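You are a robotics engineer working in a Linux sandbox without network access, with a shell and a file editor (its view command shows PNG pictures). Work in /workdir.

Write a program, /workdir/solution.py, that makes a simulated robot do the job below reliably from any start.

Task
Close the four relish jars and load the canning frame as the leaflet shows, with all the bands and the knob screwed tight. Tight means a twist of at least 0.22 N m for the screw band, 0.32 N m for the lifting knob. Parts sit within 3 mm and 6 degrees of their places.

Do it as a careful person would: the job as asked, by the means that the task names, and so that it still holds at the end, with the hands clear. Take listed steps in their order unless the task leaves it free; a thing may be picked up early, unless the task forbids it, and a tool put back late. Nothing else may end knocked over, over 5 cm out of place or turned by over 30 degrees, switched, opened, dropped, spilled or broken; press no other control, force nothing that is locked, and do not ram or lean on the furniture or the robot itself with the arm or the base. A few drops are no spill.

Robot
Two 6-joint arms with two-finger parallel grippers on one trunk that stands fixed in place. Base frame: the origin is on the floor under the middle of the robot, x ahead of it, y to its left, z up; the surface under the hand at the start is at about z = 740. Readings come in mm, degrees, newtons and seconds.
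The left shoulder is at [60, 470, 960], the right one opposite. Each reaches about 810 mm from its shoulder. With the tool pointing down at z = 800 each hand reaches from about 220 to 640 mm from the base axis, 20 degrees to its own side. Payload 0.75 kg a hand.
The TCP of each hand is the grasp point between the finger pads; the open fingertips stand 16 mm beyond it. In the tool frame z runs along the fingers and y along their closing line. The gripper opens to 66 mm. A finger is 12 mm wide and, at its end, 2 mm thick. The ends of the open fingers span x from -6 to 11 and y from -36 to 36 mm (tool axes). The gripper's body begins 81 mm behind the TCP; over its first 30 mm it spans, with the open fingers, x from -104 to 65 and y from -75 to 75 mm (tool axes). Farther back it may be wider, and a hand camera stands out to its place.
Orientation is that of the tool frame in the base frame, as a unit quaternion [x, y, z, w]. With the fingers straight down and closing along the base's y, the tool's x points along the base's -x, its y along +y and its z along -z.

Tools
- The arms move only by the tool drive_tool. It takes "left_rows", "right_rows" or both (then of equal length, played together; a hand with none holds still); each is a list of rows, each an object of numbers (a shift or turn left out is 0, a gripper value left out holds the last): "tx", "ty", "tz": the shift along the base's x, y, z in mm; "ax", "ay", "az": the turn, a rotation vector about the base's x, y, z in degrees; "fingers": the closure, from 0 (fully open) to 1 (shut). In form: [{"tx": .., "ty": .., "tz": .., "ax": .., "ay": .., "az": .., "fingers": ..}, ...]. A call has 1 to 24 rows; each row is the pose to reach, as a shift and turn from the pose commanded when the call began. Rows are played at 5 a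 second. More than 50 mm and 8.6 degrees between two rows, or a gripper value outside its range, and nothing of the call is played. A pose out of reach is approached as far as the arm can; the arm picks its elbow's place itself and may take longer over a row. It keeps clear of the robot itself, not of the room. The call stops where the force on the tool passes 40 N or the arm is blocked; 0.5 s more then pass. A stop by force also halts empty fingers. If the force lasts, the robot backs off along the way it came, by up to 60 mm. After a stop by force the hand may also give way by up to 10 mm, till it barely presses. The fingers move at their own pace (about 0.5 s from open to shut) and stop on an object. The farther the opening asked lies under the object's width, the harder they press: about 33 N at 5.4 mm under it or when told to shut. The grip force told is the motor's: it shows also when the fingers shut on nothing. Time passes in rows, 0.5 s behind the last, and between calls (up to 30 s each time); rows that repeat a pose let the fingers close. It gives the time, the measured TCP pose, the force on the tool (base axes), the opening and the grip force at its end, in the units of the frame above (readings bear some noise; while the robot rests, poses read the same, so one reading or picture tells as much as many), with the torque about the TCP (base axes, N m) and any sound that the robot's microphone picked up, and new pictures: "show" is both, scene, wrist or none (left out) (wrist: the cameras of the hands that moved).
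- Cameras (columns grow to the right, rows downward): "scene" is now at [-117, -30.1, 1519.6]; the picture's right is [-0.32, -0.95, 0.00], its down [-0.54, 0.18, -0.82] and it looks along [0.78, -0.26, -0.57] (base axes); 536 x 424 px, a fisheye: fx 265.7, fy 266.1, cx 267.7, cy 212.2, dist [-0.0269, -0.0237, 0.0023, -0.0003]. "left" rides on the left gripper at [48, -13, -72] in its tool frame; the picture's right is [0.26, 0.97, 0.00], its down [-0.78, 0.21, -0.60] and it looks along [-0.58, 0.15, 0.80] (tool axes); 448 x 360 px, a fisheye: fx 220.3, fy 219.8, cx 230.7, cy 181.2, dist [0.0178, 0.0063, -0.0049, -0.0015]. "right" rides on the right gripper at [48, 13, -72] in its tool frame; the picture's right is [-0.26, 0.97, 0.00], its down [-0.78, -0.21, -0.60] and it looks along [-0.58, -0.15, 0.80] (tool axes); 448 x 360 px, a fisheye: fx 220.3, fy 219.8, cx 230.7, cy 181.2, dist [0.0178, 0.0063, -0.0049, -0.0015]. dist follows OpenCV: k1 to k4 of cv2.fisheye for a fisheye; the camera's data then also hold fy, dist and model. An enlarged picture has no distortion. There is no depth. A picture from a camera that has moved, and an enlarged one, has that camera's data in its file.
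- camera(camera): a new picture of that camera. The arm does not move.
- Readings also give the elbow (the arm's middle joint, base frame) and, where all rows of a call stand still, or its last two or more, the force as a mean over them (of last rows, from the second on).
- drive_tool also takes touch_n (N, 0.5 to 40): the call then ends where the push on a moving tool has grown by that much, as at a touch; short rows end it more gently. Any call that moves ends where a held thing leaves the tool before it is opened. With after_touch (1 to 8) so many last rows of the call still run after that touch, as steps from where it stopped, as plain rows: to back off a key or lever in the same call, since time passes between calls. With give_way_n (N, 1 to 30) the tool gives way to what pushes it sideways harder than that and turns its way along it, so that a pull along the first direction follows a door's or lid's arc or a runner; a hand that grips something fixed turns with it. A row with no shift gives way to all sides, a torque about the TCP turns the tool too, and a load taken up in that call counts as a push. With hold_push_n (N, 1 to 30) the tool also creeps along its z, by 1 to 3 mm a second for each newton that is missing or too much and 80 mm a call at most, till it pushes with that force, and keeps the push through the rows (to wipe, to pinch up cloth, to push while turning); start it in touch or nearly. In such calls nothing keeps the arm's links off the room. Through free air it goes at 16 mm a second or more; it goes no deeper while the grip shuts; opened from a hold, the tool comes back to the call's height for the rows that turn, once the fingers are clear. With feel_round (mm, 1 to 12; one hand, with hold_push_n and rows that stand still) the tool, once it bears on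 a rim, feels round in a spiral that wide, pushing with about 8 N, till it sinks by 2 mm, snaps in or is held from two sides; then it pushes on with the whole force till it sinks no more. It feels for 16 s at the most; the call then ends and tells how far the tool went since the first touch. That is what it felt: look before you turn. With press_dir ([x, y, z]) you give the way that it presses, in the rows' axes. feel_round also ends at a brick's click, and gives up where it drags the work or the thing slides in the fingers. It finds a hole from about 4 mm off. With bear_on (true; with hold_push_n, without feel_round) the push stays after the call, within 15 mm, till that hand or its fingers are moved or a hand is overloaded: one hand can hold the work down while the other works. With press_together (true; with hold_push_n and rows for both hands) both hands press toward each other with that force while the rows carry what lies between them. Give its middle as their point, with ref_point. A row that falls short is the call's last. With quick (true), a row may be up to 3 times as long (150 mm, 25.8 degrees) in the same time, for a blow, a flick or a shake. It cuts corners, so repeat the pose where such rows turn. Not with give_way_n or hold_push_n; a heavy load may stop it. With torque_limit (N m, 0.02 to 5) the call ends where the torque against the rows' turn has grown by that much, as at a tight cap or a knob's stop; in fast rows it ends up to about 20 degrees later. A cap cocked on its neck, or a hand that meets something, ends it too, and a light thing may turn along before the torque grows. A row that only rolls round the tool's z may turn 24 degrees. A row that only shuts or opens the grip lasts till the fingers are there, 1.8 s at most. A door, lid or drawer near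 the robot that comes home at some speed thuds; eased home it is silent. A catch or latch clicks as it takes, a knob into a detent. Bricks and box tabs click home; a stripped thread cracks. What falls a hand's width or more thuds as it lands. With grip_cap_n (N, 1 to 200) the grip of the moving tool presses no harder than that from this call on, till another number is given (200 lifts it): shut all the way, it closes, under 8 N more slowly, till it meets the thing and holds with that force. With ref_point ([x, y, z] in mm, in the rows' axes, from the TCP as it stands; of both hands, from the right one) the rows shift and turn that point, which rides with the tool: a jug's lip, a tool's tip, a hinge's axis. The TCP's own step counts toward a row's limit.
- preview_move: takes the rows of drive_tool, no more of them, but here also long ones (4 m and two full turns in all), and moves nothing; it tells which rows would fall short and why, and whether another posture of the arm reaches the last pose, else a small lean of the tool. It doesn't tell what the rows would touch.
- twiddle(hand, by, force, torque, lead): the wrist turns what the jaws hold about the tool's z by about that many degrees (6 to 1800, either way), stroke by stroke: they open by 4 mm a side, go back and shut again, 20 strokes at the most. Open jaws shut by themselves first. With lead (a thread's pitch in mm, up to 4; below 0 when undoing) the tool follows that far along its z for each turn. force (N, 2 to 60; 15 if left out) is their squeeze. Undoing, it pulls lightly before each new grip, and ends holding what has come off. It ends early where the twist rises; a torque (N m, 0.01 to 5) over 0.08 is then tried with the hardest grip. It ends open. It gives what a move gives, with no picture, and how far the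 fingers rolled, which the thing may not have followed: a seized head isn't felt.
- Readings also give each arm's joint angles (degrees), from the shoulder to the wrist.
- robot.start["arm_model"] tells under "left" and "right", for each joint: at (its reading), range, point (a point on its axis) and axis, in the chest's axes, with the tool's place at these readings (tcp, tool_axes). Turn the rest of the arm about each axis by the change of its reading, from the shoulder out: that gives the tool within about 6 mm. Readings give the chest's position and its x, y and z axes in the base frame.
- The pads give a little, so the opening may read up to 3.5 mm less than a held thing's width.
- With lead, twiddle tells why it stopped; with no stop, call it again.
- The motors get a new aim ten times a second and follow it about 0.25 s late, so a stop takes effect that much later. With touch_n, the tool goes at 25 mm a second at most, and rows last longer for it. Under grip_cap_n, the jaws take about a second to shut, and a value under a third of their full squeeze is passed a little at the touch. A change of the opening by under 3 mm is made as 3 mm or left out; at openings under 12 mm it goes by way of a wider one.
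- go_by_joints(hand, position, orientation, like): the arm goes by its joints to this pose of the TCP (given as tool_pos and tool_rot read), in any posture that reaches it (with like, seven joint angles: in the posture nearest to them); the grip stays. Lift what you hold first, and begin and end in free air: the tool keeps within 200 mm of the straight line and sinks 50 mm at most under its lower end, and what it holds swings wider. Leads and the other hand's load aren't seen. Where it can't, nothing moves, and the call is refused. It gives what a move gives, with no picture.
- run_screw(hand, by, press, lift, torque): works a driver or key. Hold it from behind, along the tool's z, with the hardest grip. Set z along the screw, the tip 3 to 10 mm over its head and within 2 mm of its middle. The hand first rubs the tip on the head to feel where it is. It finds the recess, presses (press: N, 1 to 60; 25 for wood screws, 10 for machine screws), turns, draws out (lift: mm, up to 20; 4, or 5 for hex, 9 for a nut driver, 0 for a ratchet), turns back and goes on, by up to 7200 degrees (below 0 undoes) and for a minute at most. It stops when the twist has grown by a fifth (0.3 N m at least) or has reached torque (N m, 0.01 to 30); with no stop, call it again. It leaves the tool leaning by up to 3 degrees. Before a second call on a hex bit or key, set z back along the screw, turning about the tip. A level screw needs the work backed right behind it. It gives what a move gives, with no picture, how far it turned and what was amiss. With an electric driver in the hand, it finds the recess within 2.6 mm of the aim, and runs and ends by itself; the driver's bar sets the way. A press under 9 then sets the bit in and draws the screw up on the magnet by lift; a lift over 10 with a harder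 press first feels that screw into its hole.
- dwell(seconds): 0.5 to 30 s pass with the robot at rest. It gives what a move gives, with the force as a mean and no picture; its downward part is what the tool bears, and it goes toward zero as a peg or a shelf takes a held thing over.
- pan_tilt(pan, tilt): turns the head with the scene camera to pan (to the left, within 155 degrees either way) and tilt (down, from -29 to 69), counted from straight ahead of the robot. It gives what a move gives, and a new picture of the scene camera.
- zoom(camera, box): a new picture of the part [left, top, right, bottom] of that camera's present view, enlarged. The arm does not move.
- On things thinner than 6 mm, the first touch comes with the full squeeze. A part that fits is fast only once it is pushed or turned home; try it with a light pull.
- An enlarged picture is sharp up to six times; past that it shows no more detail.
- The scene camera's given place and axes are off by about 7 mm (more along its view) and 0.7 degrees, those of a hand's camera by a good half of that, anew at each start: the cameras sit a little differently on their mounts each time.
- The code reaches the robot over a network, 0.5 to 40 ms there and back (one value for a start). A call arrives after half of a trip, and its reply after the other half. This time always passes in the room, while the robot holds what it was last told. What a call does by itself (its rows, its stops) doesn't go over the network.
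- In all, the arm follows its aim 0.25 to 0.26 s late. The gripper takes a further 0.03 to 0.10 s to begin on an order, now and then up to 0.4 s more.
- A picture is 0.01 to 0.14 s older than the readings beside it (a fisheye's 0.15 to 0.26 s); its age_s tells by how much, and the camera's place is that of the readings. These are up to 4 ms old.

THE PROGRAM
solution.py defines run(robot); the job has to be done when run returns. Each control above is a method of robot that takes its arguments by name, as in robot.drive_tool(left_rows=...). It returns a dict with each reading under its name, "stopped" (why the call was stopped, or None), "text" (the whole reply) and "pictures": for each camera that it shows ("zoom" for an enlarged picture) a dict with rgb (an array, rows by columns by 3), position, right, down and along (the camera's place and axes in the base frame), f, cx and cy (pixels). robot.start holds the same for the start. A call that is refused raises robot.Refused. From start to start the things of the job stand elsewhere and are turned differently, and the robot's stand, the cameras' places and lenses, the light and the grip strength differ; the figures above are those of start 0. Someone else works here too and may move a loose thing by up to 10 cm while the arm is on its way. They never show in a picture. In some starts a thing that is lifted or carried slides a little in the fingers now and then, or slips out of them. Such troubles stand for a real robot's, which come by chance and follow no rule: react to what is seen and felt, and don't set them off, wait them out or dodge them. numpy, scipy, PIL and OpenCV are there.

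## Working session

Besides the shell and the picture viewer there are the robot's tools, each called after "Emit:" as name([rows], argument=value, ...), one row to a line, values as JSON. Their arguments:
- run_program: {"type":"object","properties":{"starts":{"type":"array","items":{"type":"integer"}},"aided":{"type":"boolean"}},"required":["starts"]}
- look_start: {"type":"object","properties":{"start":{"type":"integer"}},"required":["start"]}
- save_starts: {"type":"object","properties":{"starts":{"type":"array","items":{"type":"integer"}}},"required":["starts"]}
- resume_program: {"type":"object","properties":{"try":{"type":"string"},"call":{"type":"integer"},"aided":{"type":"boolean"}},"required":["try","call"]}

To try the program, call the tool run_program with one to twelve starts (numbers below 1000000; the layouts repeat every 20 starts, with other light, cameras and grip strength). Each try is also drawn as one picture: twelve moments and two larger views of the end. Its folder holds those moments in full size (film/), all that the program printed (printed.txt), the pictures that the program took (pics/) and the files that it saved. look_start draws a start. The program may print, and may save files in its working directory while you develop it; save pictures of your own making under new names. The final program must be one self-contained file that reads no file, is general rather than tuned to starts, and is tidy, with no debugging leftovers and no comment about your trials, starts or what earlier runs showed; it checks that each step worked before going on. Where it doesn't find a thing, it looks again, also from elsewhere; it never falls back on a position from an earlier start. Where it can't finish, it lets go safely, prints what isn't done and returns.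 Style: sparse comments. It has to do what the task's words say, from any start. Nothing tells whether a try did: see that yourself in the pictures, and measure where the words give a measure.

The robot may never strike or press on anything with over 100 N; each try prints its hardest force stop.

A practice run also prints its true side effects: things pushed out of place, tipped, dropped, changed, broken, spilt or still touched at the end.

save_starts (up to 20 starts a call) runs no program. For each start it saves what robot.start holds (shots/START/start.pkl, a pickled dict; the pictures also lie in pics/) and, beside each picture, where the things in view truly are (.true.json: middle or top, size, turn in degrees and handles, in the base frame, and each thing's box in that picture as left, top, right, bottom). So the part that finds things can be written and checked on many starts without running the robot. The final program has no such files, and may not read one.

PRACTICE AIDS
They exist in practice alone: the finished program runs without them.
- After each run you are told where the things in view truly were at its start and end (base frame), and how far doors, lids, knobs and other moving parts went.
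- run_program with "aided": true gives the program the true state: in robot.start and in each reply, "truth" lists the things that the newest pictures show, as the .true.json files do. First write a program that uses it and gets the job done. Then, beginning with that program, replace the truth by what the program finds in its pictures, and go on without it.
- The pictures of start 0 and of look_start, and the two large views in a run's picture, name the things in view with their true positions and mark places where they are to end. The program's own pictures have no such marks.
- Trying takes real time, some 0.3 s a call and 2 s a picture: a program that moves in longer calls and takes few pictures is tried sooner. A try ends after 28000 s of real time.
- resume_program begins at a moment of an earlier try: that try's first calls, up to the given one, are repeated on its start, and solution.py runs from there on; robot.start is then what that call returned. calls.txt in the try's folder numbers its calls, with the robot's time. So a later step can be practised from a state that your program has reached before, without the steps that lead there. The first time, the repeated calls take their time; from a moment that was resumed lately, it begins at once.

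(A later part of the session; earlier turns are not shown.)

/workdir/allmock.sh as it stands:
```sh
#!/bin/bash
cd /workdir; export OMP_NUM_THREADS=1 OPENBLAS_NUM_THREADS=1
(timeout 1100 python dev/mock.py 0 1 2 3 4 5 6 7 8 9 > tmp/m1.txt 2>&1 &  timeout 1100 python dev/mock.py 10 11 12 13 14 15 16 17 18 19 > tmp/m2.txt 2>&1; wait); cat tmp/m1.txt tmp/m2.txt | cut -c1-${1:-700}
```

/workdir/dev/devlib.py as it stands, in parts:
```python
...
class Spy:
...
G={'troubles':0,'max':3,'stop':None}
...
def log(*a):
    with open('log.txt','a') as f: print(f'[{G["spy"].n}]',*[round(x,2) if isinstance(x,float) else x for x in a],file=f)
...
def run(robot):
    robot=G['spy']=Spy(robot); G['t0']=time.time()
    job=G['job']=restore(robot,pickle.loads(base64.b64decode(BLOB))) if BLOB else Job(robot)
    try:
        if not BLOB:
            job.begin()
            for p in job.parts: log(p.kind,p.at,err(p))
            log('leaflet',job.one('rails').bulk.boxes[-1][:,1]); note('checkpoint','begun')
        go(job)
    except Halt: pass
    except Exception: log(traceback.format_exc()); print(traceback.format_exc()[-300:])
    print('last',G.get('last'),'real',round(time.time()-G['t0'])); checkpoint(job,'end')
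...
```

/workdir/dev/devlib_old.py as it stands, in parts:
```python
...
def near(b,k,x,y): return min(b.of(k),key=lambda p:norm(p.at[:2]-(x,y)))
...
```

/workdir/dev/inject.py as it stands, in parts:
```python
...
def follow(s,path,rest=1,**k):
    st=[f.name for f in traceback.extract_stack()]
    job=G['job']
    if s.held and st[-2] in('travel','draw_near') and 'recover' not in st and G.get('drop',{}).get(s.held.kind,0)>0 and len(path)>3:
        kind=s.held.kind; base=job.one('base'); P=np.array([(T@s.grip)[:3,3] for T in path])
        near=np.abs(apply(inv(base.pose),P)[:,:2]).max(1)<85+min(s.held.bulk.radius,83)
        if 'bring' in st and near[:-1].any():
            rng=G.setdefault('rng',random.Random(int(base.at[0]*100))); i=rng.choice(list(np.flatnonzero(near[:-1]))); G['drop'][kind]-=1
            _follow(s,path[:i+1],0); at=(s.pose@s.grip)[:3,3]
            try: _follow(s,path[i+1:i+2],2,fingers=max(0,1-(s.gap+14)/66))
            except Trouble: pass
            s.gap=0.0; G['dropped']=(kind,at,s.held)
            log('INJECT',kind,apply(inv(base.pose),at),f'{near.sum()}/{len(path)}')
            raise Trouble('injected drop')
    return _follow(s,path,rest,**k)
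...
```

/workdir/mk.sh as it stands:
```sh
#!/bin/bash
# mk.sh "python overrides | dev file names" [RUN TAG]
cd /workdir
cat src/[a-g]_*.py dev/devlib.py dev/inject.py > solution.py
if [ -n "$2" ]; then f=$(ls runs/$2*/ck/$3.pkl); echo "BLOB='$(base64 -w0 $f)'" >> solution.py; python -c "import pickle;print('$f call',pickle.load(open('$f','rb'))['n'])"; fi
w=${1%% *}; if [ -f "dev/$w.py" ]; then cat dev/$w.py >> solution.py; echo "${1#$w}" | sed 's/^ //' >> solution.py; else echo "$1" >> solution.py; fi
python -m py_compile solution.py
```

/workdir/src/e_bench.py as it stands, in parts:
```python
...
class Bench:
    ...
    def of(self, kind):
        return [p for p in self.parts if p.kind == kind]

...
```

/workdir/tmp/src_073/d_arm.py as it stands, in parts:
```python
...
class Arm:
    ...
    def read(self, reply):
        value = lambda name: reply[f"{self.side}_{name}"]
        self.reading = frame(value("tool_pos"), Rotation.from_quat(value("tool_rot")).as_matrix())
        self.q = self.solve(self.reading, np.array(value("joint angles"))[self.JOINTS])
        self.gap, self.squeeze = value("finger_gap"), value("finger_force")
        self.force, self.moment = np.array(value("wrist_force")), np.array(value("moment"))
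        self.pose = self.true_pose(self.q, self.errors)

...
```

```bash
cd /workdir; cat src/c_vision.py; cat dev/mock.py
```

```text
# ---------------------------------------------------------------- fitting shapes to pictures

class Part:
    def __init__(self, kind, pose, shape=None):
        self.kind, self.pose = kind, pose
        self.shape, self.bulk = shape or SHAPES[kind], BULKS.get(kind)
        self.level, self.on, self.done, self.fallen = TABLE, None, False, False

    @property
    def at(self):
        return self.pose[:3, 3]

    @property
    def middle(self):
        return apply(self.pose, (0, 0, self.shape.height / 2))

    @property
    def aslant(self):
        """Whether it may lie other than upright on its level."""
        return self.fallen or self.kind == "ring" and not self.on

    @property
    def bearers(self):
        """The part itself and all that it rests on."""
        return [self] + (self.on.bearers if self.on else [])


class View:
    """A picture, scaled so that the table is neutral grey, and the camera's pose."""

    def __init__(self, picture, grey=None):
        self.rgb = cv2.GaussianBlur(picture["rgb"].astype(np.float32), (0, 0), .7)
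        if grey is not None:
            self.rgb /= np.float32(grey)
        self.size = np.array(self.rgb.shape[1::-1])
        self.focal = np.array([picture["f"], picture.get("fy", picture["f"])])
        self.centre = np.array([picture["cx"], picture["cy"]])
        self.dist = picture.get("dist")
        self.pose = camera_pose(picture)
        blank = np.pad(picture["rgb"].max(2) <= 6, 1, constant_values=True).astype(np.uint8)
        patches = cv2.connectedComponents(blank)[1]
        self.clear = cv2.erode(np.uint8(patches != patches[0, 0]), np.ones((5, 5), np.uint8))[1:-1, 1:-1].copy()

    @property
    def eye(self):
        return self.pose[:3, 3]

    def pixels(self, P):
        P = (P - self.eye) @ self.pose[:3, :3]
        if self.dist is None:
            scale = 1 / np.maximum(P[..., 2], 1e-3)
        else:
            r = np.maximum(np.hypot(P[..., 0], P[..., 1]), 1e-6)
            t = np.minimum(np.arctan2(r, P[..., 2]), 1.5)
            scale = t * np.polyval(np.r_[self.dist[::-1], 1], t * t) / r
        return P[..., :2] * scale[..., None] * self.focal + self.centre

    def box(self, point, radius):
        half = int(np.clip(radius / norm(point - self.eye) * self.focal[0], 30, 150))
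        middle = np.clip(self.pixels(np.array(point, float)), half, self.size - half).astype(int)
        return [*(middle - half).tolist(), *(middle + half).tolist()]

    def sample(self, uv, image=None):
        uv = np.clip(uv, -9, 9999).astype(np.float32)
        return cv2.remap(self.rgb if image is None else image, uv[..., 0], uv[..., 1], cv2.INTER_LINEAR)

    def faces(self, part):
        r, h = part.shape.radius * .7, part.shape.height
        P = apply(part.pose, [(0, 0, 0), (0, 0, h), (r, 0, h), (-r, 0, h), (0, r, h), (0, -r, h)])
        return bool(self.shows(self.pixels(P)[None]).any())

    def hide(self, corners):
        """Leaves out what lies behind the hull of these points."""
        t = np.linspace(0, 1, 7)[:, None, None, None]
        uv = self.pixels((corners[:, None] * t + corners * (1 - t)).reshape(-1, 3))
        cv2.fillConvexPoly(self.clear, cv2.convexHull(np.clip(uv, -3000, 3000).astype(np.int32)), 0)

    def shows(self, uv):
        return self.sample(uv.reshape(-1, uv.shape[-2], 2), self.clear).reshape(uv.shape[:-1]) > 0


def first_hits(eye, P, parts):
    """Material, owner and depth beyond P of what the rays from the eye through P meet."""
    rays = unit(P - eye)
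    material, owner, depth = np.zeros(len(P), int), np.full(len(P), -1), np.full(len(P), 1e3)
    for k, part in enumerate(parts):
        shape = part.shape
        to_middle = part.middle - P
        reach, abreast = np.hypot(shape.radius, shape.height / 2), np.sum(to_middle * rays, 1)
        near = np.flatnonzero((np.linalg.norm(np.cross(to_middle, rays), axis=1) < reach) & (abreast < reach + 90))
        if not len(near):
            continue
        depths = np.c_[abreast[near, None] + np.arange(-reach, reach, 1.4), np.tile(np.arange(-10, 10, .5), (len(near), 1))]
        start, way = apply(inv(part.pose), P[near]), rays[near] @ part.pose[:3, :3]
        met = shape.material(start[:, None] + way[:, None] * depths[..., None])
        depths[(met == 0) | (depths < -np.linalg.norm(P[near] - eye, axis=1)[:, None])] = 1e3
        first = np.arange(len(near)), depths.argmin(1)
        nearer = depths[first] < depth[near]
        i = near[nearer]
        material[i], owner[i], depth[i] = met[first][nearer], k, depths[first][nearer]
    return material, owner, depth


class Outline:
    """The edge points of a part that a view should show, and the colour step at each."""

    def __init__(self, view, part, others=(), every=1):
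        self.view, self.part = view, part
        parts = [part] + [p for p in others if p is not part]
        local, along = part.shape.edges(apply(inv(part.pose), view.eye))
        shown = np.flatnonzero(view.shows(view.pixels(apply(part.pose, local))[None])[0])[::every]
        local, along = local[shown], along[shown]
        P = apply(part.pose, local)
        side = unit(np.cross(P - view.eye, along @ part.pose[:3, :3].T))
        (m0, o0, d0), (m1, o1, d1) = (first_hits(view.eye, P + s * .4 * side, parts) for s in (1, -1))
        keep = (np.where(d0 < d1, o0, o1) == 0) & (np.minimum(d0, d1) < 4) & (np.maximum(d0, d1) > -1) & (m0 != m1)
        step = (COLOURS[m0] - COLOURS[m1])[keep]
        hue = step - step.mean(1, keepdims=True)
        tinted = np.linalg.norm(hue, axis=1) > .25
        step[tinted] = hue[tinted] + .15 * (step - hue)[tinted]
        self.cue = unit(step)
        self.either_way = np.isin(np.maximum(m0, m1)[keep], (METAL, FLANK, GLASS, MIRROR))
        self.cue[self.either_way] = 3 ** -.5
        self.local, self.along, self.side = local[keep], along[keep], side[keep] @ part.pose[:3, :3]

    def __len__(self):
        return len(self.local)

    def project(self):
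        pose, view = self.part.pose, self.view
        P = apply(pose, self.local)
        uv = view.pixels(P)
        slope = np.stack([view.pixels(P + .1 * e) - uv for e in np.eye(3)], 2) * 10
        tangent = unit(np.einsum("nij,nj->ni", slope, self.along @ pose[:3, :3].T))
        normal = tangent[:, ::-1] * (1, -1)
        gain = np.einsum("ni,nij->nj", normal, slope)
        sign = np.sign(np.sum(gain * (self.side @ pose[:3, :3].T), 1))[:, None]
        return P, uv, normal * sign, gain * sign

    def strength(self, ahead, behind):
        rise = np.sum((ahead - behind) * self.cue[:, None], 2) / ((ahead + behind).mean(2) / 2 + .25)
        return np.where(self.either_way[:, None], np.abs(rise), rise)

    def measure(self, span):
        """For each point, how many pixels off its edge lies, and how distinct it is."""
        P, uv, normal, gain = self.project()
        steps = np.arange(-span - 2, span + 3.)
        spots = uv[:, None] + normal[:, None] * steps[:, None]
        colours, shown = self.view.sample(spots), self.view.shows(spots)
        rise = np.sum((colours[:, 2:] - colours[:, :-2]) * self.cue[:, None], 2)
        rise /= colours.mean((1, 2))[:, None] + .25
        rise = np.where(self.either_way[:, None], np.abs(rise), rise) * shown[:, 1:-1]
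        peak = (rise[:, 1:-1] >= rise[:, :-2]) & (rise[:, 1:-1] > rise[:, 2:])
        best = (rise[:, 1:-1] * peak * np.exp(-.5 * (steps[2:-2] / span) ** 2)).argmax(1)
        n = np.arange(len(P))
        a, b, c = (rise[n, best + k] for k in range(3))
        off = steps[best + 2] + np.clip(.5 * (c - a) / np.maximum(2 * b - a - c, 1e-6), -.5, .5)
        return P, gain, off, np.clip(b * peak[n, best] / .08 - .25, 0, 1)

    def support(self):
        """The share of the points that lie on an edge of the right kind."""
        if len(self) < 8:
            return 0.0
        _, _, off, clarity = self.measure(4)
        return float(np.mean(clarity * (np.abs(off) < 1.5)))

    def scores(self, shifts, width):
        """Edge evidence for the part moved by each of the shifts."""
        P, _, normal, _ = self.project()
        uv = self.view.pixels(P[:, None] + shifts)
        image = cv2.GaussianBlur(self.view.rgb, (0, 0), .6 * width)
        ahead, behind = (self.view.sample(uv + s * width * normal[:, None], image) for s in (1, -1))
        return np.mean(np.tanh(self.strength(ahead, behind) / .25) * self.view.shows(uv), 0)

    def votes(self, poses, width):
        """Edge evidence, summed over the points, for the part in each of some poses near its own."""
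        view = self.view
        image = cv2.GaussianBlur(view.rgb, (0, 0), .6 * width * view.focal[0] / norm(self.part.at - view.eye))
        a, b = (view.pixels(placed(poses, self.local + s * width * self.side)) for s in (1, -1))
        strength = self.strength(view.sample(a, image), view.sample(b, image))
        return np.sum(np.tanh(strength / .25) * view.shows(a) * view.shows(b), 0)


def square_grid(half, step):
    ticks = np.arange(-half, half + step / 2, step)
    x, y = np.meshgrid(ticks, ticks)
    return np.c_[x.ravel(), y.ravel(), np.zeros(x.size)]


def seek(views, parts, others, half):
    """The level shift, up to half either way, that lays the parts best on the pictures."""
    outlines = [o for o in (Outline(v, p, others) for v in views for p in parts if v.faces(p)) if len(o) > 8]
    if not outlines:
        return np.zeros(3)
    step = max(1.0, half / 14)
    shifts = square_grid(half, step)
    width = max(1.5, step * views[0].focal[0] / norm(parts[0].at - views[0].eye))
    scores = np.average([o.scores(shifts, width) for o in outlines], 0, [len(o) for o in outlines])
    return shifts[np.argmax(scores - .07 * np.linalg.norm(shifts, axis=1) / half)]


def fit(views, loose, others=(), spans=(8, 6, 4, 3, 2, 2)):
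    """Moves parts and views till the parts' edges lie on the pictures' edges.

    loose maps each to its prior: a pose and the spread of its six coordinates. A part takes along what it bears.
    Returns the outlines and the covariance that is left."""
    column = {thing: slice(6 * k, 6 * k + 6) for k, thing in enumerate(loose)}
    stiffness = np.concatenate([1 / np.square(np.array(spread, float)) for _, spread in loose.values()])
    priors = {thing: pose for thing, (pose, _) in loose.items()}
    parts = [p for p in loose if isinstance(p, Part)]
    scene = parts + [p for p in others if p not in loose]
    outlines, hessian = [], np.diag(stiffness)
    for turn, span in enumerate(spans):
        if turn in (0, len(spans) // 2):
            outlines = [Outline(v, p, scene) for v in views for p in parts if v.faces(p)]
            outlines = [o for o in outlines if len(o) > 5]
        if not outlines:
            break
        rows, offs, weights = [], [], []
        for o in outlines:
            P, gain, off, clarity = o.measure(span)
            row = np.zeros((len(P), len(stiffness)))
            for part in (p for p in o.part.bearers if p in loose):
                row[:, column[part]] = np.c_[gain, np.radians(np.cross(P - part.at, gain))]
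            if o.view in column:
                row[:, column[o.view]] = -np.c_[gain, np.radians(np.cross(P - o.view.eye, gain))]
            rows.append(row), offs.append(off), weights.append(clarity)
        A, off, clarity = np.vstack(rows), np.concatenate(offs), np.concatenate(weights)
        strayed = np.concatenate([offset(thing.pose, priors[thing]) for thing in loose])
        step = np.zeros(len(stiffness))
        for scale in np.array([.8, .5, .35, .3]) * span:
            w = clarity / (1 + ((off - A @ step) / scale) ** 2) ** 2 / max(1.0, span / 3) ** 2
            hessian = A.T @ (A * w[:, None]) + np.diag(stiffness)
            step = np.linalg.solve(hessian, A.T @ (w * off) - stiffness * strayed)
        for thing in loose:
            motion = nudged(thing.pose, step[column[thing]]) @ inv(thing.pose)
            thing.pose = motion @ thing.pose
            for rider in (p for p in parts if thing in p.bearers[1:]):
                rider.pose, priors[rider] = motion @ rider.pose, motion @ priors[rider]
    return outlines, inv(hessian)


def agreement(outlines, parts):
    """The share of the parts' edge points that the pictures bear out."""
    own = [o for o in outlines if o.part in parts]
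    return sum(o.support() * len(o) for o in own) / max(sum(len(o) for o in own), 25)


def resting(part, aside, rise):
    """The prior of a part whose place is known to within so much."""
    if part.aslant:
        return part.pose, (aside, aside, 3, 10, 10, 5)
    return upright(part.pose, part.level), (aside, aside, rise, rise / 4, rise / 4, 5)


def likely_places(views, kind, area):
    """Poses within an area at which the pictures most resemble a part, best first."""
    radius = SHAPES[kind].radius
    step, half = (2.0, 60) if radius < 50 else (4.0, 112)
    yaws = np.arange(-45, 45, 6) if kind in SQUARE else [0]
    shifts, found = square_grid(half, step), []
    for middle in lattice(*(np.c_[area + [[half], [-half]], [TABLE + 5 * (kind == "ring")] * 2]), 2 * half):
        view = min(views, key=lambda v: norm(v.pixels(middle) / v.size - .5))
        width = max(1.5, .8 * step * view.focal[0] / norm(middle - view.eye))
        for yaw in yaws:
            outline = Outline(view, Part(kind, standing(*middle, yaw)), every=4 if kind in SQUARE else 2)
            if len(outline) > 15:
                scores = outline.scores(shifts, width).astype(np.float32)
                peaks = scores == cv2.dilate(scores.reshape(int(len(shifts) ** .5), -1), np.ones((7, 7))).ravel()
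                found += [(scores[k], (*(middle + shifts[k]), yaw)) for k in np.argsort(-scores * peaks)[:8]]
    return (standing(*place) for _, place in sorted(found, reverse=True))


def relief(parts, middle, half):
    """A function that gives the height of what lies on the table at points round a middle."""
    spots = square_grid(half, 3) + (*middle[:2], TABLE + 50)
    tops = np.maximum(TABLE, TABLE + 50 - first_hits(middle + 1e5 * UP, spots, parts)[2])
    tops = cv2.erode(tops.reshape(int(len(spots) ** .5), -1), np.ones((4, 4)))
    return lambda P: tops[tuple(np.clip((P[..., k] - spots[0, k]) / 3, 0, len(tops) - 1).astype(int) for k in (1, 0))]


def scatter(part, n, spread):
    """So many poses round that of a part, shifted and turned about its middle by up to the spread."""
    steps, poses = np.random.default_rng(n).uniform(-1, 1, (n, 6)) * spread, np.tile(np.eye(4), (n, 1, 1))
    tilts, yaws = (Rotation.from_rotvec(np.radians(steps[:, 3:] * axes)) for axes in ((1, 1, 0), UP))
    poses[:, :3, :3] = (tilts * yaws).as_matrix() @ part.pose[:3, :3]
    poses[:, :3, 3] = part.middle + steps[:, :3] - poses[:, :3, 2] * part.shape.height / 2
    return poses


def ranked(views, part, poses, width, others=()):
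    """The twenty of these poses of a part that the views support best, each with its score."""
    every = max(1, len(part.shape.edges(UP)[0]) // 180)
    outlines = [o for o in (Outline(view, part, others, every) for view in views) if len(o) > 5]
    scores = sum((o.votes(poses, width) for o in outlines), np.zeros(len(poses))) / max(sum(map(len, outlines)), 90)
    return [(scores[k], poses[k]) for k in np.argsort(-scores)[:20]]


def any_posture(views, kind, middle, others):
    """The best match for a part that rests anyhow on the others near a point, and how well its edges agree."""
    ground, flat, found = relief(others, middle, 240), kind in SQUARE, []
    turns = [rot(tilt * heading(360 * k / n)) for tilt, n in [(0, 1), (45, 6), (90, 9)][:1 if flat else 3] for k in range(n)]
    for spot in square_grid(73, 73) + (*middle[:2], TABLE + 35):
        for R in turns:
            part = Part(kind, frame(spot - R[:, 2] * SHAPES[kind].height / 2, R))
            poses = scatter(part, 12000 if flat else 700, (37, 37, 0, 28, 28, 45 if flat else 22))
            P = placed(poses, part.bulk.points[::len(part.bulk.points) // 40])
            poses[:, 2, 3] += np.max(ground(P) - P[..., 2], 0)
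            found += ranked(views, part, poses, 4)[:20 if flat else 2]
    for keep, reach, width in (60, 8, 3), (20, 5, 2), (6, 3, 1.5):
        rough, found = sorted(found, key=lambda f: -f[0]), []
        for _, pose in rough:
            part = Part(kind, pose)
            new = all(norm(part.middle - p.middle) > 18 for p in others if p.kind == kind)
            if new and len(found) < keep and all(np.abs(offset(pose, f[1])[:5]).max() > reach for f in found):
                poses = scatter(part, 800, reach * np.repeat([1, .8 if flat else 1.6], 3))
                found.append(ranked(views, part, poses, width, others)[0])
    best = 0.0, None
    for _, pose in found:
        part = Part(kind, pose)
        outlines, _ = fit(views, {part: (pose, (5, 5, 5, 6, 6, 6))}, others, (10, 8, 6, 4, 3, 3, 2, 2))
        share = agreement(outlines, [part]) * min(1, sum(map(len, outlines)) / 120)
        if share > best[0] and all(norm(part.middle - p.middle) > 18 for p in others if p.kind == kind):
            best = share, part
    return best
import os,glob,json,pickle,sys,time,traceback
for f in sorted(glob.glob('src/[a-g]_*.py')): exec(open(f).read())
exec(open('dev/util.py').read())
V=len(sys.argv)==2 and not os.environ.get('Q'); ROUGH=float(os.environ.get('ROUGH',0)); UPTO=os.environ.get('UPTO')
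L=[]; TR=[]
judge=lambda:0
def note(tag,*a):
    if V and tag in('fetch','drag','trouble'): print(tag,*a)
    if tag=='fetch': L.append(f"{a[0][0]}{'' if a[3] else a[2][0].upper()}{a[4].lean:.0f}")
    if tag=='drag': L.append(f"DRAG{a[2][0]}{a[3].lean:.0f}>{norm((a[0]+a[1])[:2]-(60,470)):.0f}")
    if tag=='trouble' and 'no way' in str(a[0]):
        tb=a[0].__traceback__
        while tb.tb_next: tb=tb.tb_next
        v=tb.tb_frame.f_locals; arm=v['arm']
        L.append(str([(k,X[:3,3].round(),arm.angles(X)[0][3:].round(),round(arm.angles(X)[1]),round(clearance(apply(X,v['points']),v['self'].of('rails'),9))) for k,X in(('from',arm.pose),('start',v['start']),('end',v['end']),('T',v['T']))]).replace('array','')+str([f.name for f in traceback.extract_tb(a[0].__traceback__)][2:]))
    if tag=='checkpoint' and a[0]==UPTO: raise SystemError
    if tag=='trouble' and 'moved' in str(a[0]): L.append('~'+str(a[0]).split()[0]); return
    if tag=='trouble':
        L.append(f'!!{a[0]}')
        if not ROUGH or sum('!!' in x for x in L)>3: L.append('FAILED'); raise SystemError
class MArm(Arm):
    def follow(s,path,rest=1,fingers=None):
        if fingers is not None: s.gap=66*(1-fingers)
        for T in path:
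            if s.strain(T,1)==np.inf: L.append(f'?reach{s.angles(T)[0][3:].round()},{s.angles(T)[1]:.0f}'); break
        for T in path[:-3]:
            if s.job.dragging or traceback.extract_stack()[-3].name=='take': break
            O=[p for p in s.job.parts if p is not s.held and not(s.held and s.held.kind in('plate','cross','knob') and p.kind=='base') and not (s.held and s.held.kind=='jar' and p.kind in('plate',))]
            c=[(clearance(apply(T,s.points()),[p],5),p.kind) for p in O]
            if min(c)[0]<-.5 and V: print('HIT',s.held and s.held.kind,path.index(T) if 0 else [T is X for X in path].index(True),len(path),T[:3,3],(T@s.grip)[:3,3],[(p.kind,p.at,round(clearance(apply(T,hand_points(round(s.gap))),[p],5))) for p in O if clearance(apply(T,s.points()),[p],5)<0])
            if min(c)[0]<-.5: L.append(f'?hit:{min(c)[1]}{min(c)[0]:.0f}:{traceback.extract_stack()[-2].name}/{traceback.extract_stack()[-3].name}'); break
        if s.held and len(path)>4 and traceback.extract_stack()[-2].name in('travel','draw_near'):
            P=np.array([apply(T@s.grip,(0,0,0)) for T in [s.pose]+list(path)]); TR.append((s.held.kind,P,topview(s.job,f'{s.side} {s.held.kind}')))
            if P[:,2].max()>885 and s.held.kind in('jar',) or np.median(P[:,2])>885 and len(P)>22: L.append(f'^high:{s.held.kind}')
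        s.pose=path[-1]
    def jump(s,T): s.pose=T
    def settle(s,p,*a): s.pose=frame(p-s.at)@s.pose
    def lower(s,p,*a):
        p=p.copy(); n=traceback.extract_stack()[-2].name; p[2]+={'set_down':7,'push_home':5,'touch':5}.get(n,0); s.settle(p); return True
    def bear(s,*a): pass
    wiggle=relax=nudge=load=bear
    def steps_for(s,*a): return 0
    twist=.5
    def held_down(s): return True
    def set_fingers(s,o,*a):
        s.gap=o or HOLDS[s.job.kind].gap; s.job.dragging=(o==0 and s.job.kind=='base')
class MJob(Job):
    dragging=False
    def look(s,*a,**k): pass
    def check_grip(s,arm): arm.held.pose=arm.pose@arm.grip; return 0
    def fits(s,part):
        P=apply(part.pose,part.bulk.points); low,high=s.top
        return clearance(P,[p for p in s.parts if p not in s.stack(part)])>12 and (P[:,:2]>low+10).all() and (P[:,:2]<high-10).all() and min(norm((part.at-a.shoulder)[:2]) for a in s.arms)<735
    def close_on(s,arm,part,*a):
        s.kind=part.kind
        if rng.random()<.08*ROUGH and part.at[2]<741 and part.kind!='ring':
            for _ in range(30):
                M=frame(part.at)@standing(*rng.uniform(40,100)*heading(rng.uniform(0,360)),rng.normal(0,15))@frame(-part.at); s.shift(part,M)
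                if s.fits(part): raise Trouble(part.kind+' moved')
                s.shift(part,inv(M))
        return super().close_on(arm,part,*a)
    def drag(s,*a):
        done=super().drag(*a)
        if done and ROUGH:
            b=s.one('base'); M=frame(b.at)@standing(*rng.normal(0,4,2),0,rng.normal(0,7))@frame(-b.at); s.shift(b,M)
            if clearance(apply(b.pose,b.bulk.points),[p for p in s.parts if p not in s.stack(b)])<0: s.shift(b,inv(M))
        return done
    def grip_to_turn(s,part): s.kind=part.kind; super().grip_to_turn(part)
    def place_jar(s):
        k=sum(p.done for p in s.of('jar'))
        if os.environ.get('FALL') and k==seed//20%4 and not hasattr(s,'fell'):
            s.drag(40); s.fell=1; jar=s.candidates('jar',s.one('base').at+(0,200,0))[0]; B=s.one('base').pose; O=[p for p in s.parts if p is not jar]; mode=os.environ['FALL']
            for _ in range(2000):
                a=rng.uniform(0,360); side=rng.choice([90,180]); Rr=rot({'lie':90,'tilt':rng.uniform(35,52),'stand':0}[mode]*heading(a))
                if mode=='lie': c=apply(B,rot((0,0,90*rng.integers(4)))@(rng.uniform(110,170),rng.uniform(-110,110),28.2)); ok=(c-B[:3,3])@(-.6,.8,0)>0
                elif mode=='stand': c=apply(B,(*rng.uniform(-75,75,2),73.6)); ok=True
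                else: c=apply(B,(*HOLES[rng.integers(4)],53))+Rr[:,2]*(14,14,0); ok=True
                jar.pose=frame(c-Rr[:,2]*37.5,Rr); P=apply(jar.pose,jar.bulk.points); low,high=s.top
                if ok and clearance(P,[p for p in O if mode=='lie' or p.kind!='plate'])>-.5 and (c[:2]>low+30).all() and (c[:2]<high-30).all(): break
            jar.fallen=True; jar.level=jar.at[2]; L.append(f'FELL{apply(inv(B),c)[:2].round()}r{norm((c-s.left.shoulder)[:2]):.0f}h{wrap(bearing(Rr[:,2])-bearing(c-s.left.shoulder)):.0f}')
        super().place_jar()
    tries=0
    def misfit(s,part,*a,**k):
        return np.zeros(3),UP
    def compare(s,*a,**k): return 1
    def survey(s,*a): 
        for a in s.arms: s.park(a)
    def turn(s,part,*a):
        s.left.pose=s.left.pose@frame(R=rot((0,0,2*STROKE)))
        for t in range(0,360,30):
            c=clearance(apply(s.left.pose@frame(R=rot((0,0,t))),hand_points(53)),s.of('rails'),5)
            if c<4: L.append(f'?sweep{c:.0f}'); break
        part.level=TABLE+LEVELS[part.kind]
    def let_go(s,part): s.left.gap=HOLDS[part.kind].opening-3; s.left.pose=up(s.left.pose,24); part.pose=upright(part.pose,part.level)
    def twist_band(s,band,side): s.left.pose=up(s.left.pose,20); return .4
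class R: pass
for seed in map(int,sys.argv[1:]):
    n=seed%20
    r=R(); r.start=pickle.load(open(f'shots/{n}/start.pkl','rb'))
    T=[]
    for f in glob.glob(f'shots/{n}/pics/*.true.json'):
        d=json.load(open(f)); d=d if isinstance(d,list) else d.get('things',d)
        for p in truth_parts([t for t in d if t['name'] in KIND]):
            if all(norm(p.at-q.at)>2 for q in T): T.append(p)
    j=MJob(r); j.left,j.right=j.arms=tuple(MArm(r,s) for s in('left','right'))
    for a in j.arms: a.job=j; a.parked=True
    m=np.mean([p.at for p in T if p.kind=='ring'],0); c=[p.at for p in T if p.kind=='cross'][0]
    rails=Part('rails',standing(round((m[0]-425)/50)*50+425,m[1]-8)); j.parts=[rails]+T
    LEAF={18:-65,19:-76,3:-95,5:-79,7:-94,8:-57,0:-81,1:-114,10:-65,11:-126,14:-76,15:-96}; mid=LEAF.get(n,-90)
    for f in sorted(glob.glob('runs/*/ck/begun.pkl')):
        if f>'runs/064' and int(f.split('start')[1].split('/')[0])%20==n:
            d=pickle.load(open(f,'rb')); e=np.mean([p['pose'][:3,3] for p in d['parts'] if p['kind']=='ring'],0)-m
            rails.pose=standing(*([p['pose'][:3,3] for p in d['parts'] if p['kind']=='rails'][0]-e)[:2])
            if d.get('leaflet'): mid=np.mean(d['leaflet'][0])
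    if n==3: rails.pose=standing(425,100)
    rails.bulk=furniture(mid-219,mid+219)
    rng=np.random.default_rng(n)
    for p in T:
        if p.kind=='ring' and p.tilt>3: p.pose=nudged(up(p.pose,5),np.r_[0,0,0,0,p.tilt*np.sign(p.at[0]-rails.at[0]),0])
    for f in sorted(glob.glob('runs/*/ck/begun.pkl')):
        if f>'runs/064' and int(f.split('start')[1].split('/')[0])%20==n:
            d=pickle.load(open(f,'rb'))
            if len(d['parts'])==21:
                j.parts=[Part(p['kind'],p['pose']) for p in d['parts']]; j.one('rails').bulk=rails.bulk
    for k,cnt in j.COUNTS.items():
        while len(j.of(k))<cnt:
            p=Part(k,standing(*(rails.at[:2]+rng.uniform((-25,-560),(300,-200)))))
            if clearance(apply(p.pose,BULKS[k].points),j.parts)>22 and norm(p.at[:2]-(60,-470))<705: j.parts.append(p)
    L.clear(); t=time.time(); rng=np.random.default_rng(seed)
    if ROUGH:
        for p in j.parts:
            if p.kind!='rails': p.pose=frame((*rng.normal(0,1.5,2),0))@p.pose
    a=topview(j,str(n))
    try:
        for a_ in j.arms[::-1]*(not ROUGH):
            a_.picture=lambda: a_.pose
            L.append('sw'+','.join(f"{norm((X[:3,3]-a_.shoulder)[:2]):.0f}" for X in list(j.sweep(a_))))
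        if not os.environ.get('DRY'): j.work()
    except SystemError: pass
    print(seed,rails.at[:2].round(),f'{time.time()-t:.0f}s',' '.join(L),j.one('base').at[:2].round(),flush=True)
    ims=[]
    for k,P,im in TR:
        for p in P: cv2.circle(im,(int((690-p[1])*.42),int((850-p[0])*.42)),2,(0,160,0) if p[2]<772 else (0,160,255) if p[2]<805 else (0,0,255),-1)
        ims.append(im[30:230,20:-40])
    ims=[im for im,t in zip(ims,TR) if t[0] in('plate','jar')][:12]; TR.clear()
    if ims: ims+=[ims[0]*0]*(-len(ims)%4); cv2.imwrite(f'tmp/tr{n}.png',np.vstack([np.hstack(ims[i:i+4]) for i in range(0,len(ims),4)]))
    cv2.imwrite(f'tmp/lay{n}a.png',a); cv2.imwrite(f'tmp/lay{n}b.png',topview(j,str(n)))
```

```bash
cd /workdir; time ./allmock.sh 330
```

```text
0 [425.  49.] 59s sw480,420,570,560,400,500 sw480,420,570,560,400,500 DRAGl40>669 p30 DRAGl30>540 j0 j0 DRAGl0>456 jL10 j0 jL35 j0 DRAGl0>450 r0 r0 r0 r0 rL15 r0 rL25 r0 lR20 l20 lR15 l25 lR20 l20 lR15 l25 bR15 b25 bR15 b25 bR15 b25 bR15 b25 cR20 cL25 c10 kR15 kL25 k0 [493. 348.]
1 [425.  -3.] 69s sw480,420,570,560,400,500 sw480,420,570,560,400,500 DRAGr25>719 pL20 p50 DRAGl45>618 j0 j10 j30 j30 DRAGl20>471 r0 r0 r0 r0 rL20 r0 rR20 rL20 r0 lR20 l20 lR20 l20 lR20 l20 lR20 l20 bR20 b20 bR20 b20 bR20 b20 bR20 b20 cR20 cL30 c10 kR40 kL10 k0 [510. 333.]
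2 [424.  50.] 65s sw480,420,570,560,400,500 sw480,420,570,560,400,500 p35 DRAGl35>565 j0 j0 DRAGl0>532 j10 DRAGl0>472 jL30 j0 DRAGl0>468 r0 r0 r0 rL25 r0 lR15 l20 lR15 l25 lR15 l20 lR15 l20 bR15 b20 bR15 b25 bR20 b20 bR15 b25 cR20 cL30 c10 kR15 kL25 k0 [517. 371.]
3 [425. 100.] 51s sw480,420,570,560,400,500 sw480,420,570,560,400,500 DRAGl40>683 p35 DRAGl35>533 j0 j0 j10 DRAGl0>475 jL45 j0 DRAGl0>470 r0 r0 r0 rL25 r0 lR20 l20 lR15 l25 lR15 l25 lR15 l25 bR15 b25 bR15 b25 bR15 b25 bR15 b25 cR25 cL25 c10 kR35 kL10 k0 [528. 430.]
4 [424. 149.] 43s sw480,420,570,560,400,500 sw480,420,570,560,400,500 p30 DRAGl30>524 j0 j0 DRAGl0>468 jL15 j0 jL40 j0 rL25 r0 r0 r0 rL10 r0 r0 lR25 l15 lR25 l15 lR30 l15 lR25 l15 b25 bR0 b15 bR0 b15 bR10 b15 cR35 cL20 c10 kR0 kL15 k0 [524. 405.]
5 [425. 199.] 36s sw480,420,570,560,400,500 sw480,420,570,560,400,500 DRAGl15>589 p10 DRAGl15>514 j0 j0 j0 DRAGl0>472 j0 rL20 r0 rL25 r0 rL25 r0 r0 r0 l15 lR0 l15 lR10 l10 lR0 l15 b25 bR10 b10 bR0 b15 bR0 b15 cR30 c10 kR20 k0 [531. 436.]
6 [374.  99.] 33s sw480,420,545,560,400,500 sw480,420,545,535,400,500 DRAGl30>624 p15 DRAGl20>513 j0 j0 DRAGl0>473 j0 jL10 j0 DRAGl0>463 rL15 r0 r0 r0 rL15 r0 lR0 l20 lR0 l20 lR0 l20 lR0 l20 bR10 b15 bR0 b20 bR0 b20 bR0 b20 cR30 c10 kR35 k0 [512. 370.]
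7 [425. 145.] 39s sw480,420,570,560,400,500 sw480,420,570,560,400,500 DRAGl25>629 p20 DRAGl25>545 j0 j0 DRAGl0>476 jL15 j0 jL35 j0 r0 r0 r0 r0 r0 r0 r0 l25 lR0 l15 lR0 l15 lR0 l15 bR0 b15 bR0 b15 bR30 b15 bR10 b15 cR30 cL25 c10 kR10 kL15 k0 [535. 445.]
8 [424.  -4.] 69s sw480,420,570,560,400,500 sw480,420,570,560,400,500 DRAGr30>712 p45 DRAGl40>561 j0 j0 j15 DRAGl10>467 jL35 j0 r0 r0 rL10 r0 rL15 r0 rR15 rL20 r0 lR15 l20 lR15 l20 lR15 l20 lR15 l20 bR15 b20 bR25 b15 bR15 b20 bR15 b20 cR15 cL30 c10 kR15 kL20 k0 [505. 328.]
9 [424.  46.] 43s sw480,420,570,560,400,500 sw480,420,570,560,400,500 p50 DRAGl45>569 j0 DRAGl0>546 j0 j10 DRAGl0>474 jL20 j0 r0 r0 r0 r0 r0 rL35 r0 lR15 l20 lR20 l20 lR20 l20 lR30 l15 bR15 b20 bR20 b20 bR20 b20 bR20 b20 cR20 cL40 c10 kR15 kL25 k0 [517. 343.]
10 [425. 146.] 31s sw480,420,570,560,400,500 sw480,420,570,560,400,500 DRAGl25>612 p15 DRAGl10>543 j0 j0 DRAGl0>489 j0 jL10 j0 DRAGl0>469 r0 rL25 r0 r0 r0 r0 l15 lR35 l10 lR0 l15 lR10 l15 bR10 b15 bR0 b15 bR0 b15 bR0 b15 cR40 c10 kR0 kL15 k0 [526. 411.]
11 [324.  49.] 36s sw480,420,470,435,400,500 sw480,420,470,560,400,500 DRAGr15>594 p10 DRAGl15>467 j0 j0 j0 j0 DRAGl0>434 r0 r0 rL15 r0 r0 r0 r0 lR0 l10 lR0 l10 lR0 l10 lR0 l10 bR0 b10 bR0 b10 bR0 b10 bR0 b10 cR10 c10 kR15 k0 [476. 348.]
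12 [324.  49.] 35s sw480,420,470,535,400,500 sw480,420,470,560,400,500 DRAGr15>623 p15 DRAGl15>509 j0 j0 j0 j0 DRAGl0>456 r0 r0 r0 r0 rR10 r0 lR0 l10 lR0 l10 lR0 l10 lR0 l10 bR0 b15 bR0 b10 bR0 b10 bR0 b15 cR15 c10 kR10 k0 [496. 338.]
13 [374.  99.] 32s sw480,420,545,560,400,500 sw480,420,545,460,400,500 DRAGr30>622 p15 DRAGl30>505 j0 j0 j0 DRAGl0>470 jL15 j0 DRAGl0>462 r0 r0 r0 r0 r0 lR15 l10 l20 lR0 l20 lR0 l20 bR0 b20 bR0 b20 bR15 b10 bR0 b20 cR30 c10 kR0 kL20 k0 [509. 359.]
14 [324.  -4.] 37s sw480,420,470,435,400,500 sw480,420,495,560,400,500 DRAGr0>661 p25 DRAGl30>472 j0 j0 j0 j0 DRAGl0>437 r0 r0 rL10 r0 rR10 r0 lR0 l10 lR0 l10 lR0 l10 lR0 l10 bR0 b10 bR0 b10 bR0 b10 bR0 b10 cR15 c10 kR10 k0 [473. 328.]
15 [424. 100.] 58s sw480,420,570,560,400,500 sw480,420,570,560,400,500 p25 DRAGl30>585 j0 j0 j20 j25 DRAGl10>546 DRAGl0>466 r0 r0 r0 r0 rL10 r0 l25 lR20 l20 lR20 l20 lR20 l20 bR20 b20 bR20 b20 bR20 b20 bR20 b20 cR25 cL30 c10 kR10 kL25 k0 [525. 448.]
16 [374.  50.] 38s sw480,420,545,510,400,500 sw480,420,545,560,400,500 DRAGl25>644 p20 DRAGl20>525 j0 j0 j0 DRAGl0>471 jL10 j0 DRAGl0>461 r0 r0 r0 r0 r0 rL20 r0 lR10 l15 lR10 l15 lR10 l15 lR10 l15 bR10 b15 bR10 b15 bR10 b15 bR10 b15 cR20 c10 kR25 k0 [509. 369.]
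17 [425.  47.] 63s sw480,420,570,560,400,500 sw480,420,570,560,400,500 DRAGr40>706 p45 DRAGl40>572 j0 j0 DRAGl0>470 j0 jL35 j0 r0 r0 r0 r0 r0 r0 rL25 r0 lR15 l25 lR15 l20 lR15 l20 lR15 l25 bR15 b25 bR25 b15 bR15 b20 bR15 b25 cR25 cL35 c10 kR15 kL25 k0 [510. 332.]
18 [424.  42.] 66s sw480,420,570,560,400,500 sw480,420,570,560,400,500 DRAGr30>684 p35 DRAGl35>523 j0 j0 DRAGl0>471 jL25 j0 jL40 j0 r0 r0 r0 rL15 r0 rL25 r0 lR15 l20 lR15 l20 lR15 l25 lR15 l20 bR15 b20 bR15 b20 bR15 b25 bR15 b25 cR20 cL35 c10 kR15 kL20 k0 [511. 334.]
19 [374.  96.] 33s sw480,420,545,560,400,500 sw480,420,545,485,400,500 DRAGl20>608 p15 DRAGl10>507 j0 j0 DRAGl0>465 j0 j0 r0 r0 r0 rL25 r0 r0 l20 lR0 l20 lR0 l20 lR0 l20 bR15 b10 bR15 b10 bR0 b20 bR0 b20 cR20 c10 kR0 kL20 k0 [505. 335.]
real	8m26.800s
user	15m25.012s
sys	0m0.598s
```

```bash
cd /workdir; python - <<'E'
s=open('dev/inject.py').read()
s=s.replace("if 'bring' in st and near[:-1].any():","if 'bring' in st and near[:-1].any() and sum(p.done for p in job.of(kind))>=G.get('after',{}).get(kind,0):")
s+='''
def lottery(robot):
    r=random.Random(int(sum(robot.start['left_tool_pos'])*10+robot.start['right_tool_pos'][0]*1000))
    G['drop']={'plate':int(r.random()<.4),'jar':int(r.random()<.6),'cross':int(r.random()<.45),r.choice(['ring','lid','band','knob']):int(r.random()<.6)}
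    G['after']={k:r.randrange(4) for k in('jar','ring','lid','band')}
    log('LOTTERY',G['drop'],G['after'],os.getcwd())
'''
open('dev/inject.py','w').write(s)
s=open('dev/devlib.py').read()
s=s.replace("robot=G['spy']=Spy(robot); G['t0']=time.time()\n","robot=G['spy']=Spy(robot); G['t0']=time.time()\n    if G.get('lottery'): lottery(robot)\n")
open('dev/devlib.py','w').write(s)
E
cat lg.sh; ls runs | tail -14
export OMP_NUM_THREADS=1; (FALL=lie ROUGH=.01 UPTO=jar4 timeout 400 python dev/mock.py 0 23 46 69 12 35 > tmp/m1.txt 2>&1 & ROUGH=1 timeout 400 python dev/mock.py 21 28 37 43 > tmp/m2.txt 2>&1; wait); cat tmp/m1.txt tmp/m2.txt | cut -c1-420
```

```text
#!/bin/bash
# lg.sh RUN [from] [to] [exclude]
for d in $( [ -d /workdir/runs/$1 ] && echo /workdir/runs/$1 || echo /workdir/runs/$1* ); do echo "== $d"; awk -F'[][]' -v a=${2:-48} -v b=${3:-99999} '($2>=a && $2<=b) || $0 !~ /^\[/' $d/log.txt | grep -Ev "${4:-^zzz}" | sed -E 's/Grasp\(facing=(np.int64\()?(-?[0-9]+)\)?, lean=([0-9.]+), roll=([0-9.-]+), side=([0-9.-]+)\)/G(\2,\3,\4,\5)/; s/  +/ /g; s/\[ /[/g; s/measure/m/; s/ tilt 0\/0//g' | cut -c1-190; done
073_start41
073_start46
074_start42
074_start43
074_start44
074_start49
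074_start53
074_start55
074_start56
074_start57
074_start58
074_start61
074_start63
074_start64
0 [425.  49.] 7s DRAGl40>669 p30 DRAGl30>535 FELL[-167.   30.]r394h52 jL40 DRAGl0>491 j0 j0 jL10 j0 jL35 j0 [528. 316.]
23 [425. 100.] 5s DRAGl40>672 p30 DRAGl35>513 j0 FELL[-153.   46.]r353h-159 j0 DRAGl0>483 jL40 j0 !!the jar is out of reach !!the jar is out of reach !!the jar is out of reach !!the jar is out of reach FAILED [545. 446.]
46 [374.  99.] 6s DRAGl30>624 p20 DRAGl20>516 j0 DRAGl0>475 j0 FELL[ 88. 133.]r542h-102 DRAGl0>495 jL40 j0 j0 [527. 305.]
69 [424.  46.] 4s p40 DRAGl45>569 j0 DRAGl0>538 j0 j10 DRAGl0>469 FELL[ 72. 155.]r538h-144 jL40 j0 [504. 333.]
12 [324.  49.] 6s DRAGr15>623 p15 DRAGl15>510 FELL[-99. 155.]r369h-93 jL45 j0 j0 j0 j0 [492. 194.]
35 [424. 100.] 5s p25 DRAGl30>586 j0 FELL[ 46. 127.]r630h-40 DRAGl10>594 j0 j20 !!the jar is out of reach !!the jar is out of reach !!the jar is out of reach !!the jar is out of reach FAILED [602. 219.]
21 [425.  -3.] 72s DRAGr25>727 ~base DRAGr35>724 p45 ^high:plate DRAGl50>635 ~base DRAGr40>669 j15 DRAGl35>612 j15 j25 DRAGl10>517 jL25 ~jar DRAGl0>471 jL35 j0 r0 r0 r0 r0 rL20 r0 rR20 rL20 r0 lR20 l20 lR20 l20 lR20 l20 lR20 l20 bR20 b20 bR20 b20 bR20 b20 bR20 b20 cR20 cL30 c10 ~cross cL30 c10 kR40 kL15 k0 ~knob k0 [517. 353.]
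28 [424.  -4.] 60s DRAGr30>712 p50 DRAGl45>559 j0 j0 j10 DRAGl0>472 jL35 j0 DRAGl0>452 r0 r0 rL10 r0 rL20 r0 rR15 rL20 r0 lR15 ~lid lR15 l20 lR15 l20 lR15 l20 lR15 l20 bR15 b20 ~band bR15 b20 bR15 b25 bR25 b15 bR15 b20 cR15 cL30 c10 kR15 kL20 k0 [492. 342.]
37 [425.  47.] 47s DRAGr40>705 p35 DRAGl45>564 j0 ~jar j0 j0 DRAGl0>474 j0 jL35 j0 r0 r0 r0 r0 r0 r0 rL25 r0 lR15 l25 lR15 l20 lR15 l20 lR15 l20 bR15 b25 bR25 ~band bR15 b20 bR15 b25 bR20 b15 cR25 cL35 c10 kR15 ~knob kR15 kL25 k0 [509. 331.]
43 [425. 100.] 42s DRAGl40>669 p30 DRAGl35>521 j0 j0 j0 DRAGl0>470 jL45 j0 DRAGl0>469 r0 r0 r0 rL25 r0 lR20 l20 lR15 l25 lR15 l25 lR15 l25 bR15 b25 bR15 b25 bR15 b25 bR15 b25 cR25 cL25 c10 kR35 kL10 k0 [525. 418.]
```

```bash
cd /workdir; export OMP_NUM_THREADS=1; FALL=lie ROUGH=.01 UPTO=jar4 python dev/mock.py 23 | cut -c1-200 | head -20; python -c "
import cv2,numpy as np
a=cv2.imread('tmp/lay3a.png');b=cv2.imread('tmp/lay3b.png');cv2.imwrite('tmp/a.png',cv2.resize(np.hstack([a,b]),None,fx=1.2,fy=1.2))"
```

```text
drag [621.06  28.23 740.  ] [-30.  30.   0.] left Grasp(facing=np.int64(-30), lean=40, roll=180, side=0) [array([-30.,  30.,   0.])]
fetch plate [608.74 246.09 740.  ] left True Grasp(facing=np.int64(-45), lean=30, roll=0, side=0)
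drag [587.62  59.43 740.  ] [-40. 250.   0.] left Grasp(facing=np.int64(-45), lean=35, roll=0, side=0) [array([30,  0,  0]), array([-40., 250.,   0.])]
fetch jar [428.14 438.28 740.  ] left True Grasp(facing=np.int64(0), lean=0, roll=0, side=0)
fetch jar [634.08 437.2  740.  ] left True Grasp(facing=np.int64(0), lean=0, roll=0, side=0)
drag [543.   308.38 740.  ] [  0. 140.   0.] left Grasp(facing=np.int64(-15), lean=0, roll=0, side=0) [array([  0., 140.,   0.])]
fetch jar [747.17 278.74 740.  ] left False Grasp(facing=np.int64(-30), lean=40, roll=180, side=0)
fetch jar [546.28 208.82 740.  ] left True Grasp(facing=np.int64(-30), lean=0, roll=0, side=0)
trouble the jar is out of reach
trouble the jar is out of reach
trouble the jar is out of reach
trouble the jar is out of reach
23 [425. 100.] 5s DRAGl40>672 p30 DRAGl35>513 j0 FELL[-153.   46.]r353h-159 j0 DRAGl0>483 jL40 j0 !!the jar is out of reach !!the jar is out of reach !!the jar is out of reach !!the jar is out of reac
```

View /workdir/tmp/a.png

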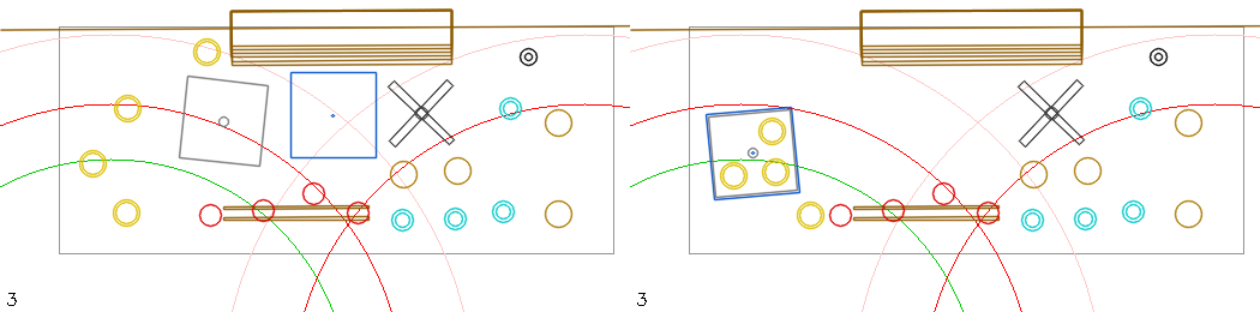

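```bash
cd /workdir; ./mk.sh "G['max']=16; G['lottery']=1"; cp -r src tmp/src_075
```

```text
(no output)
```

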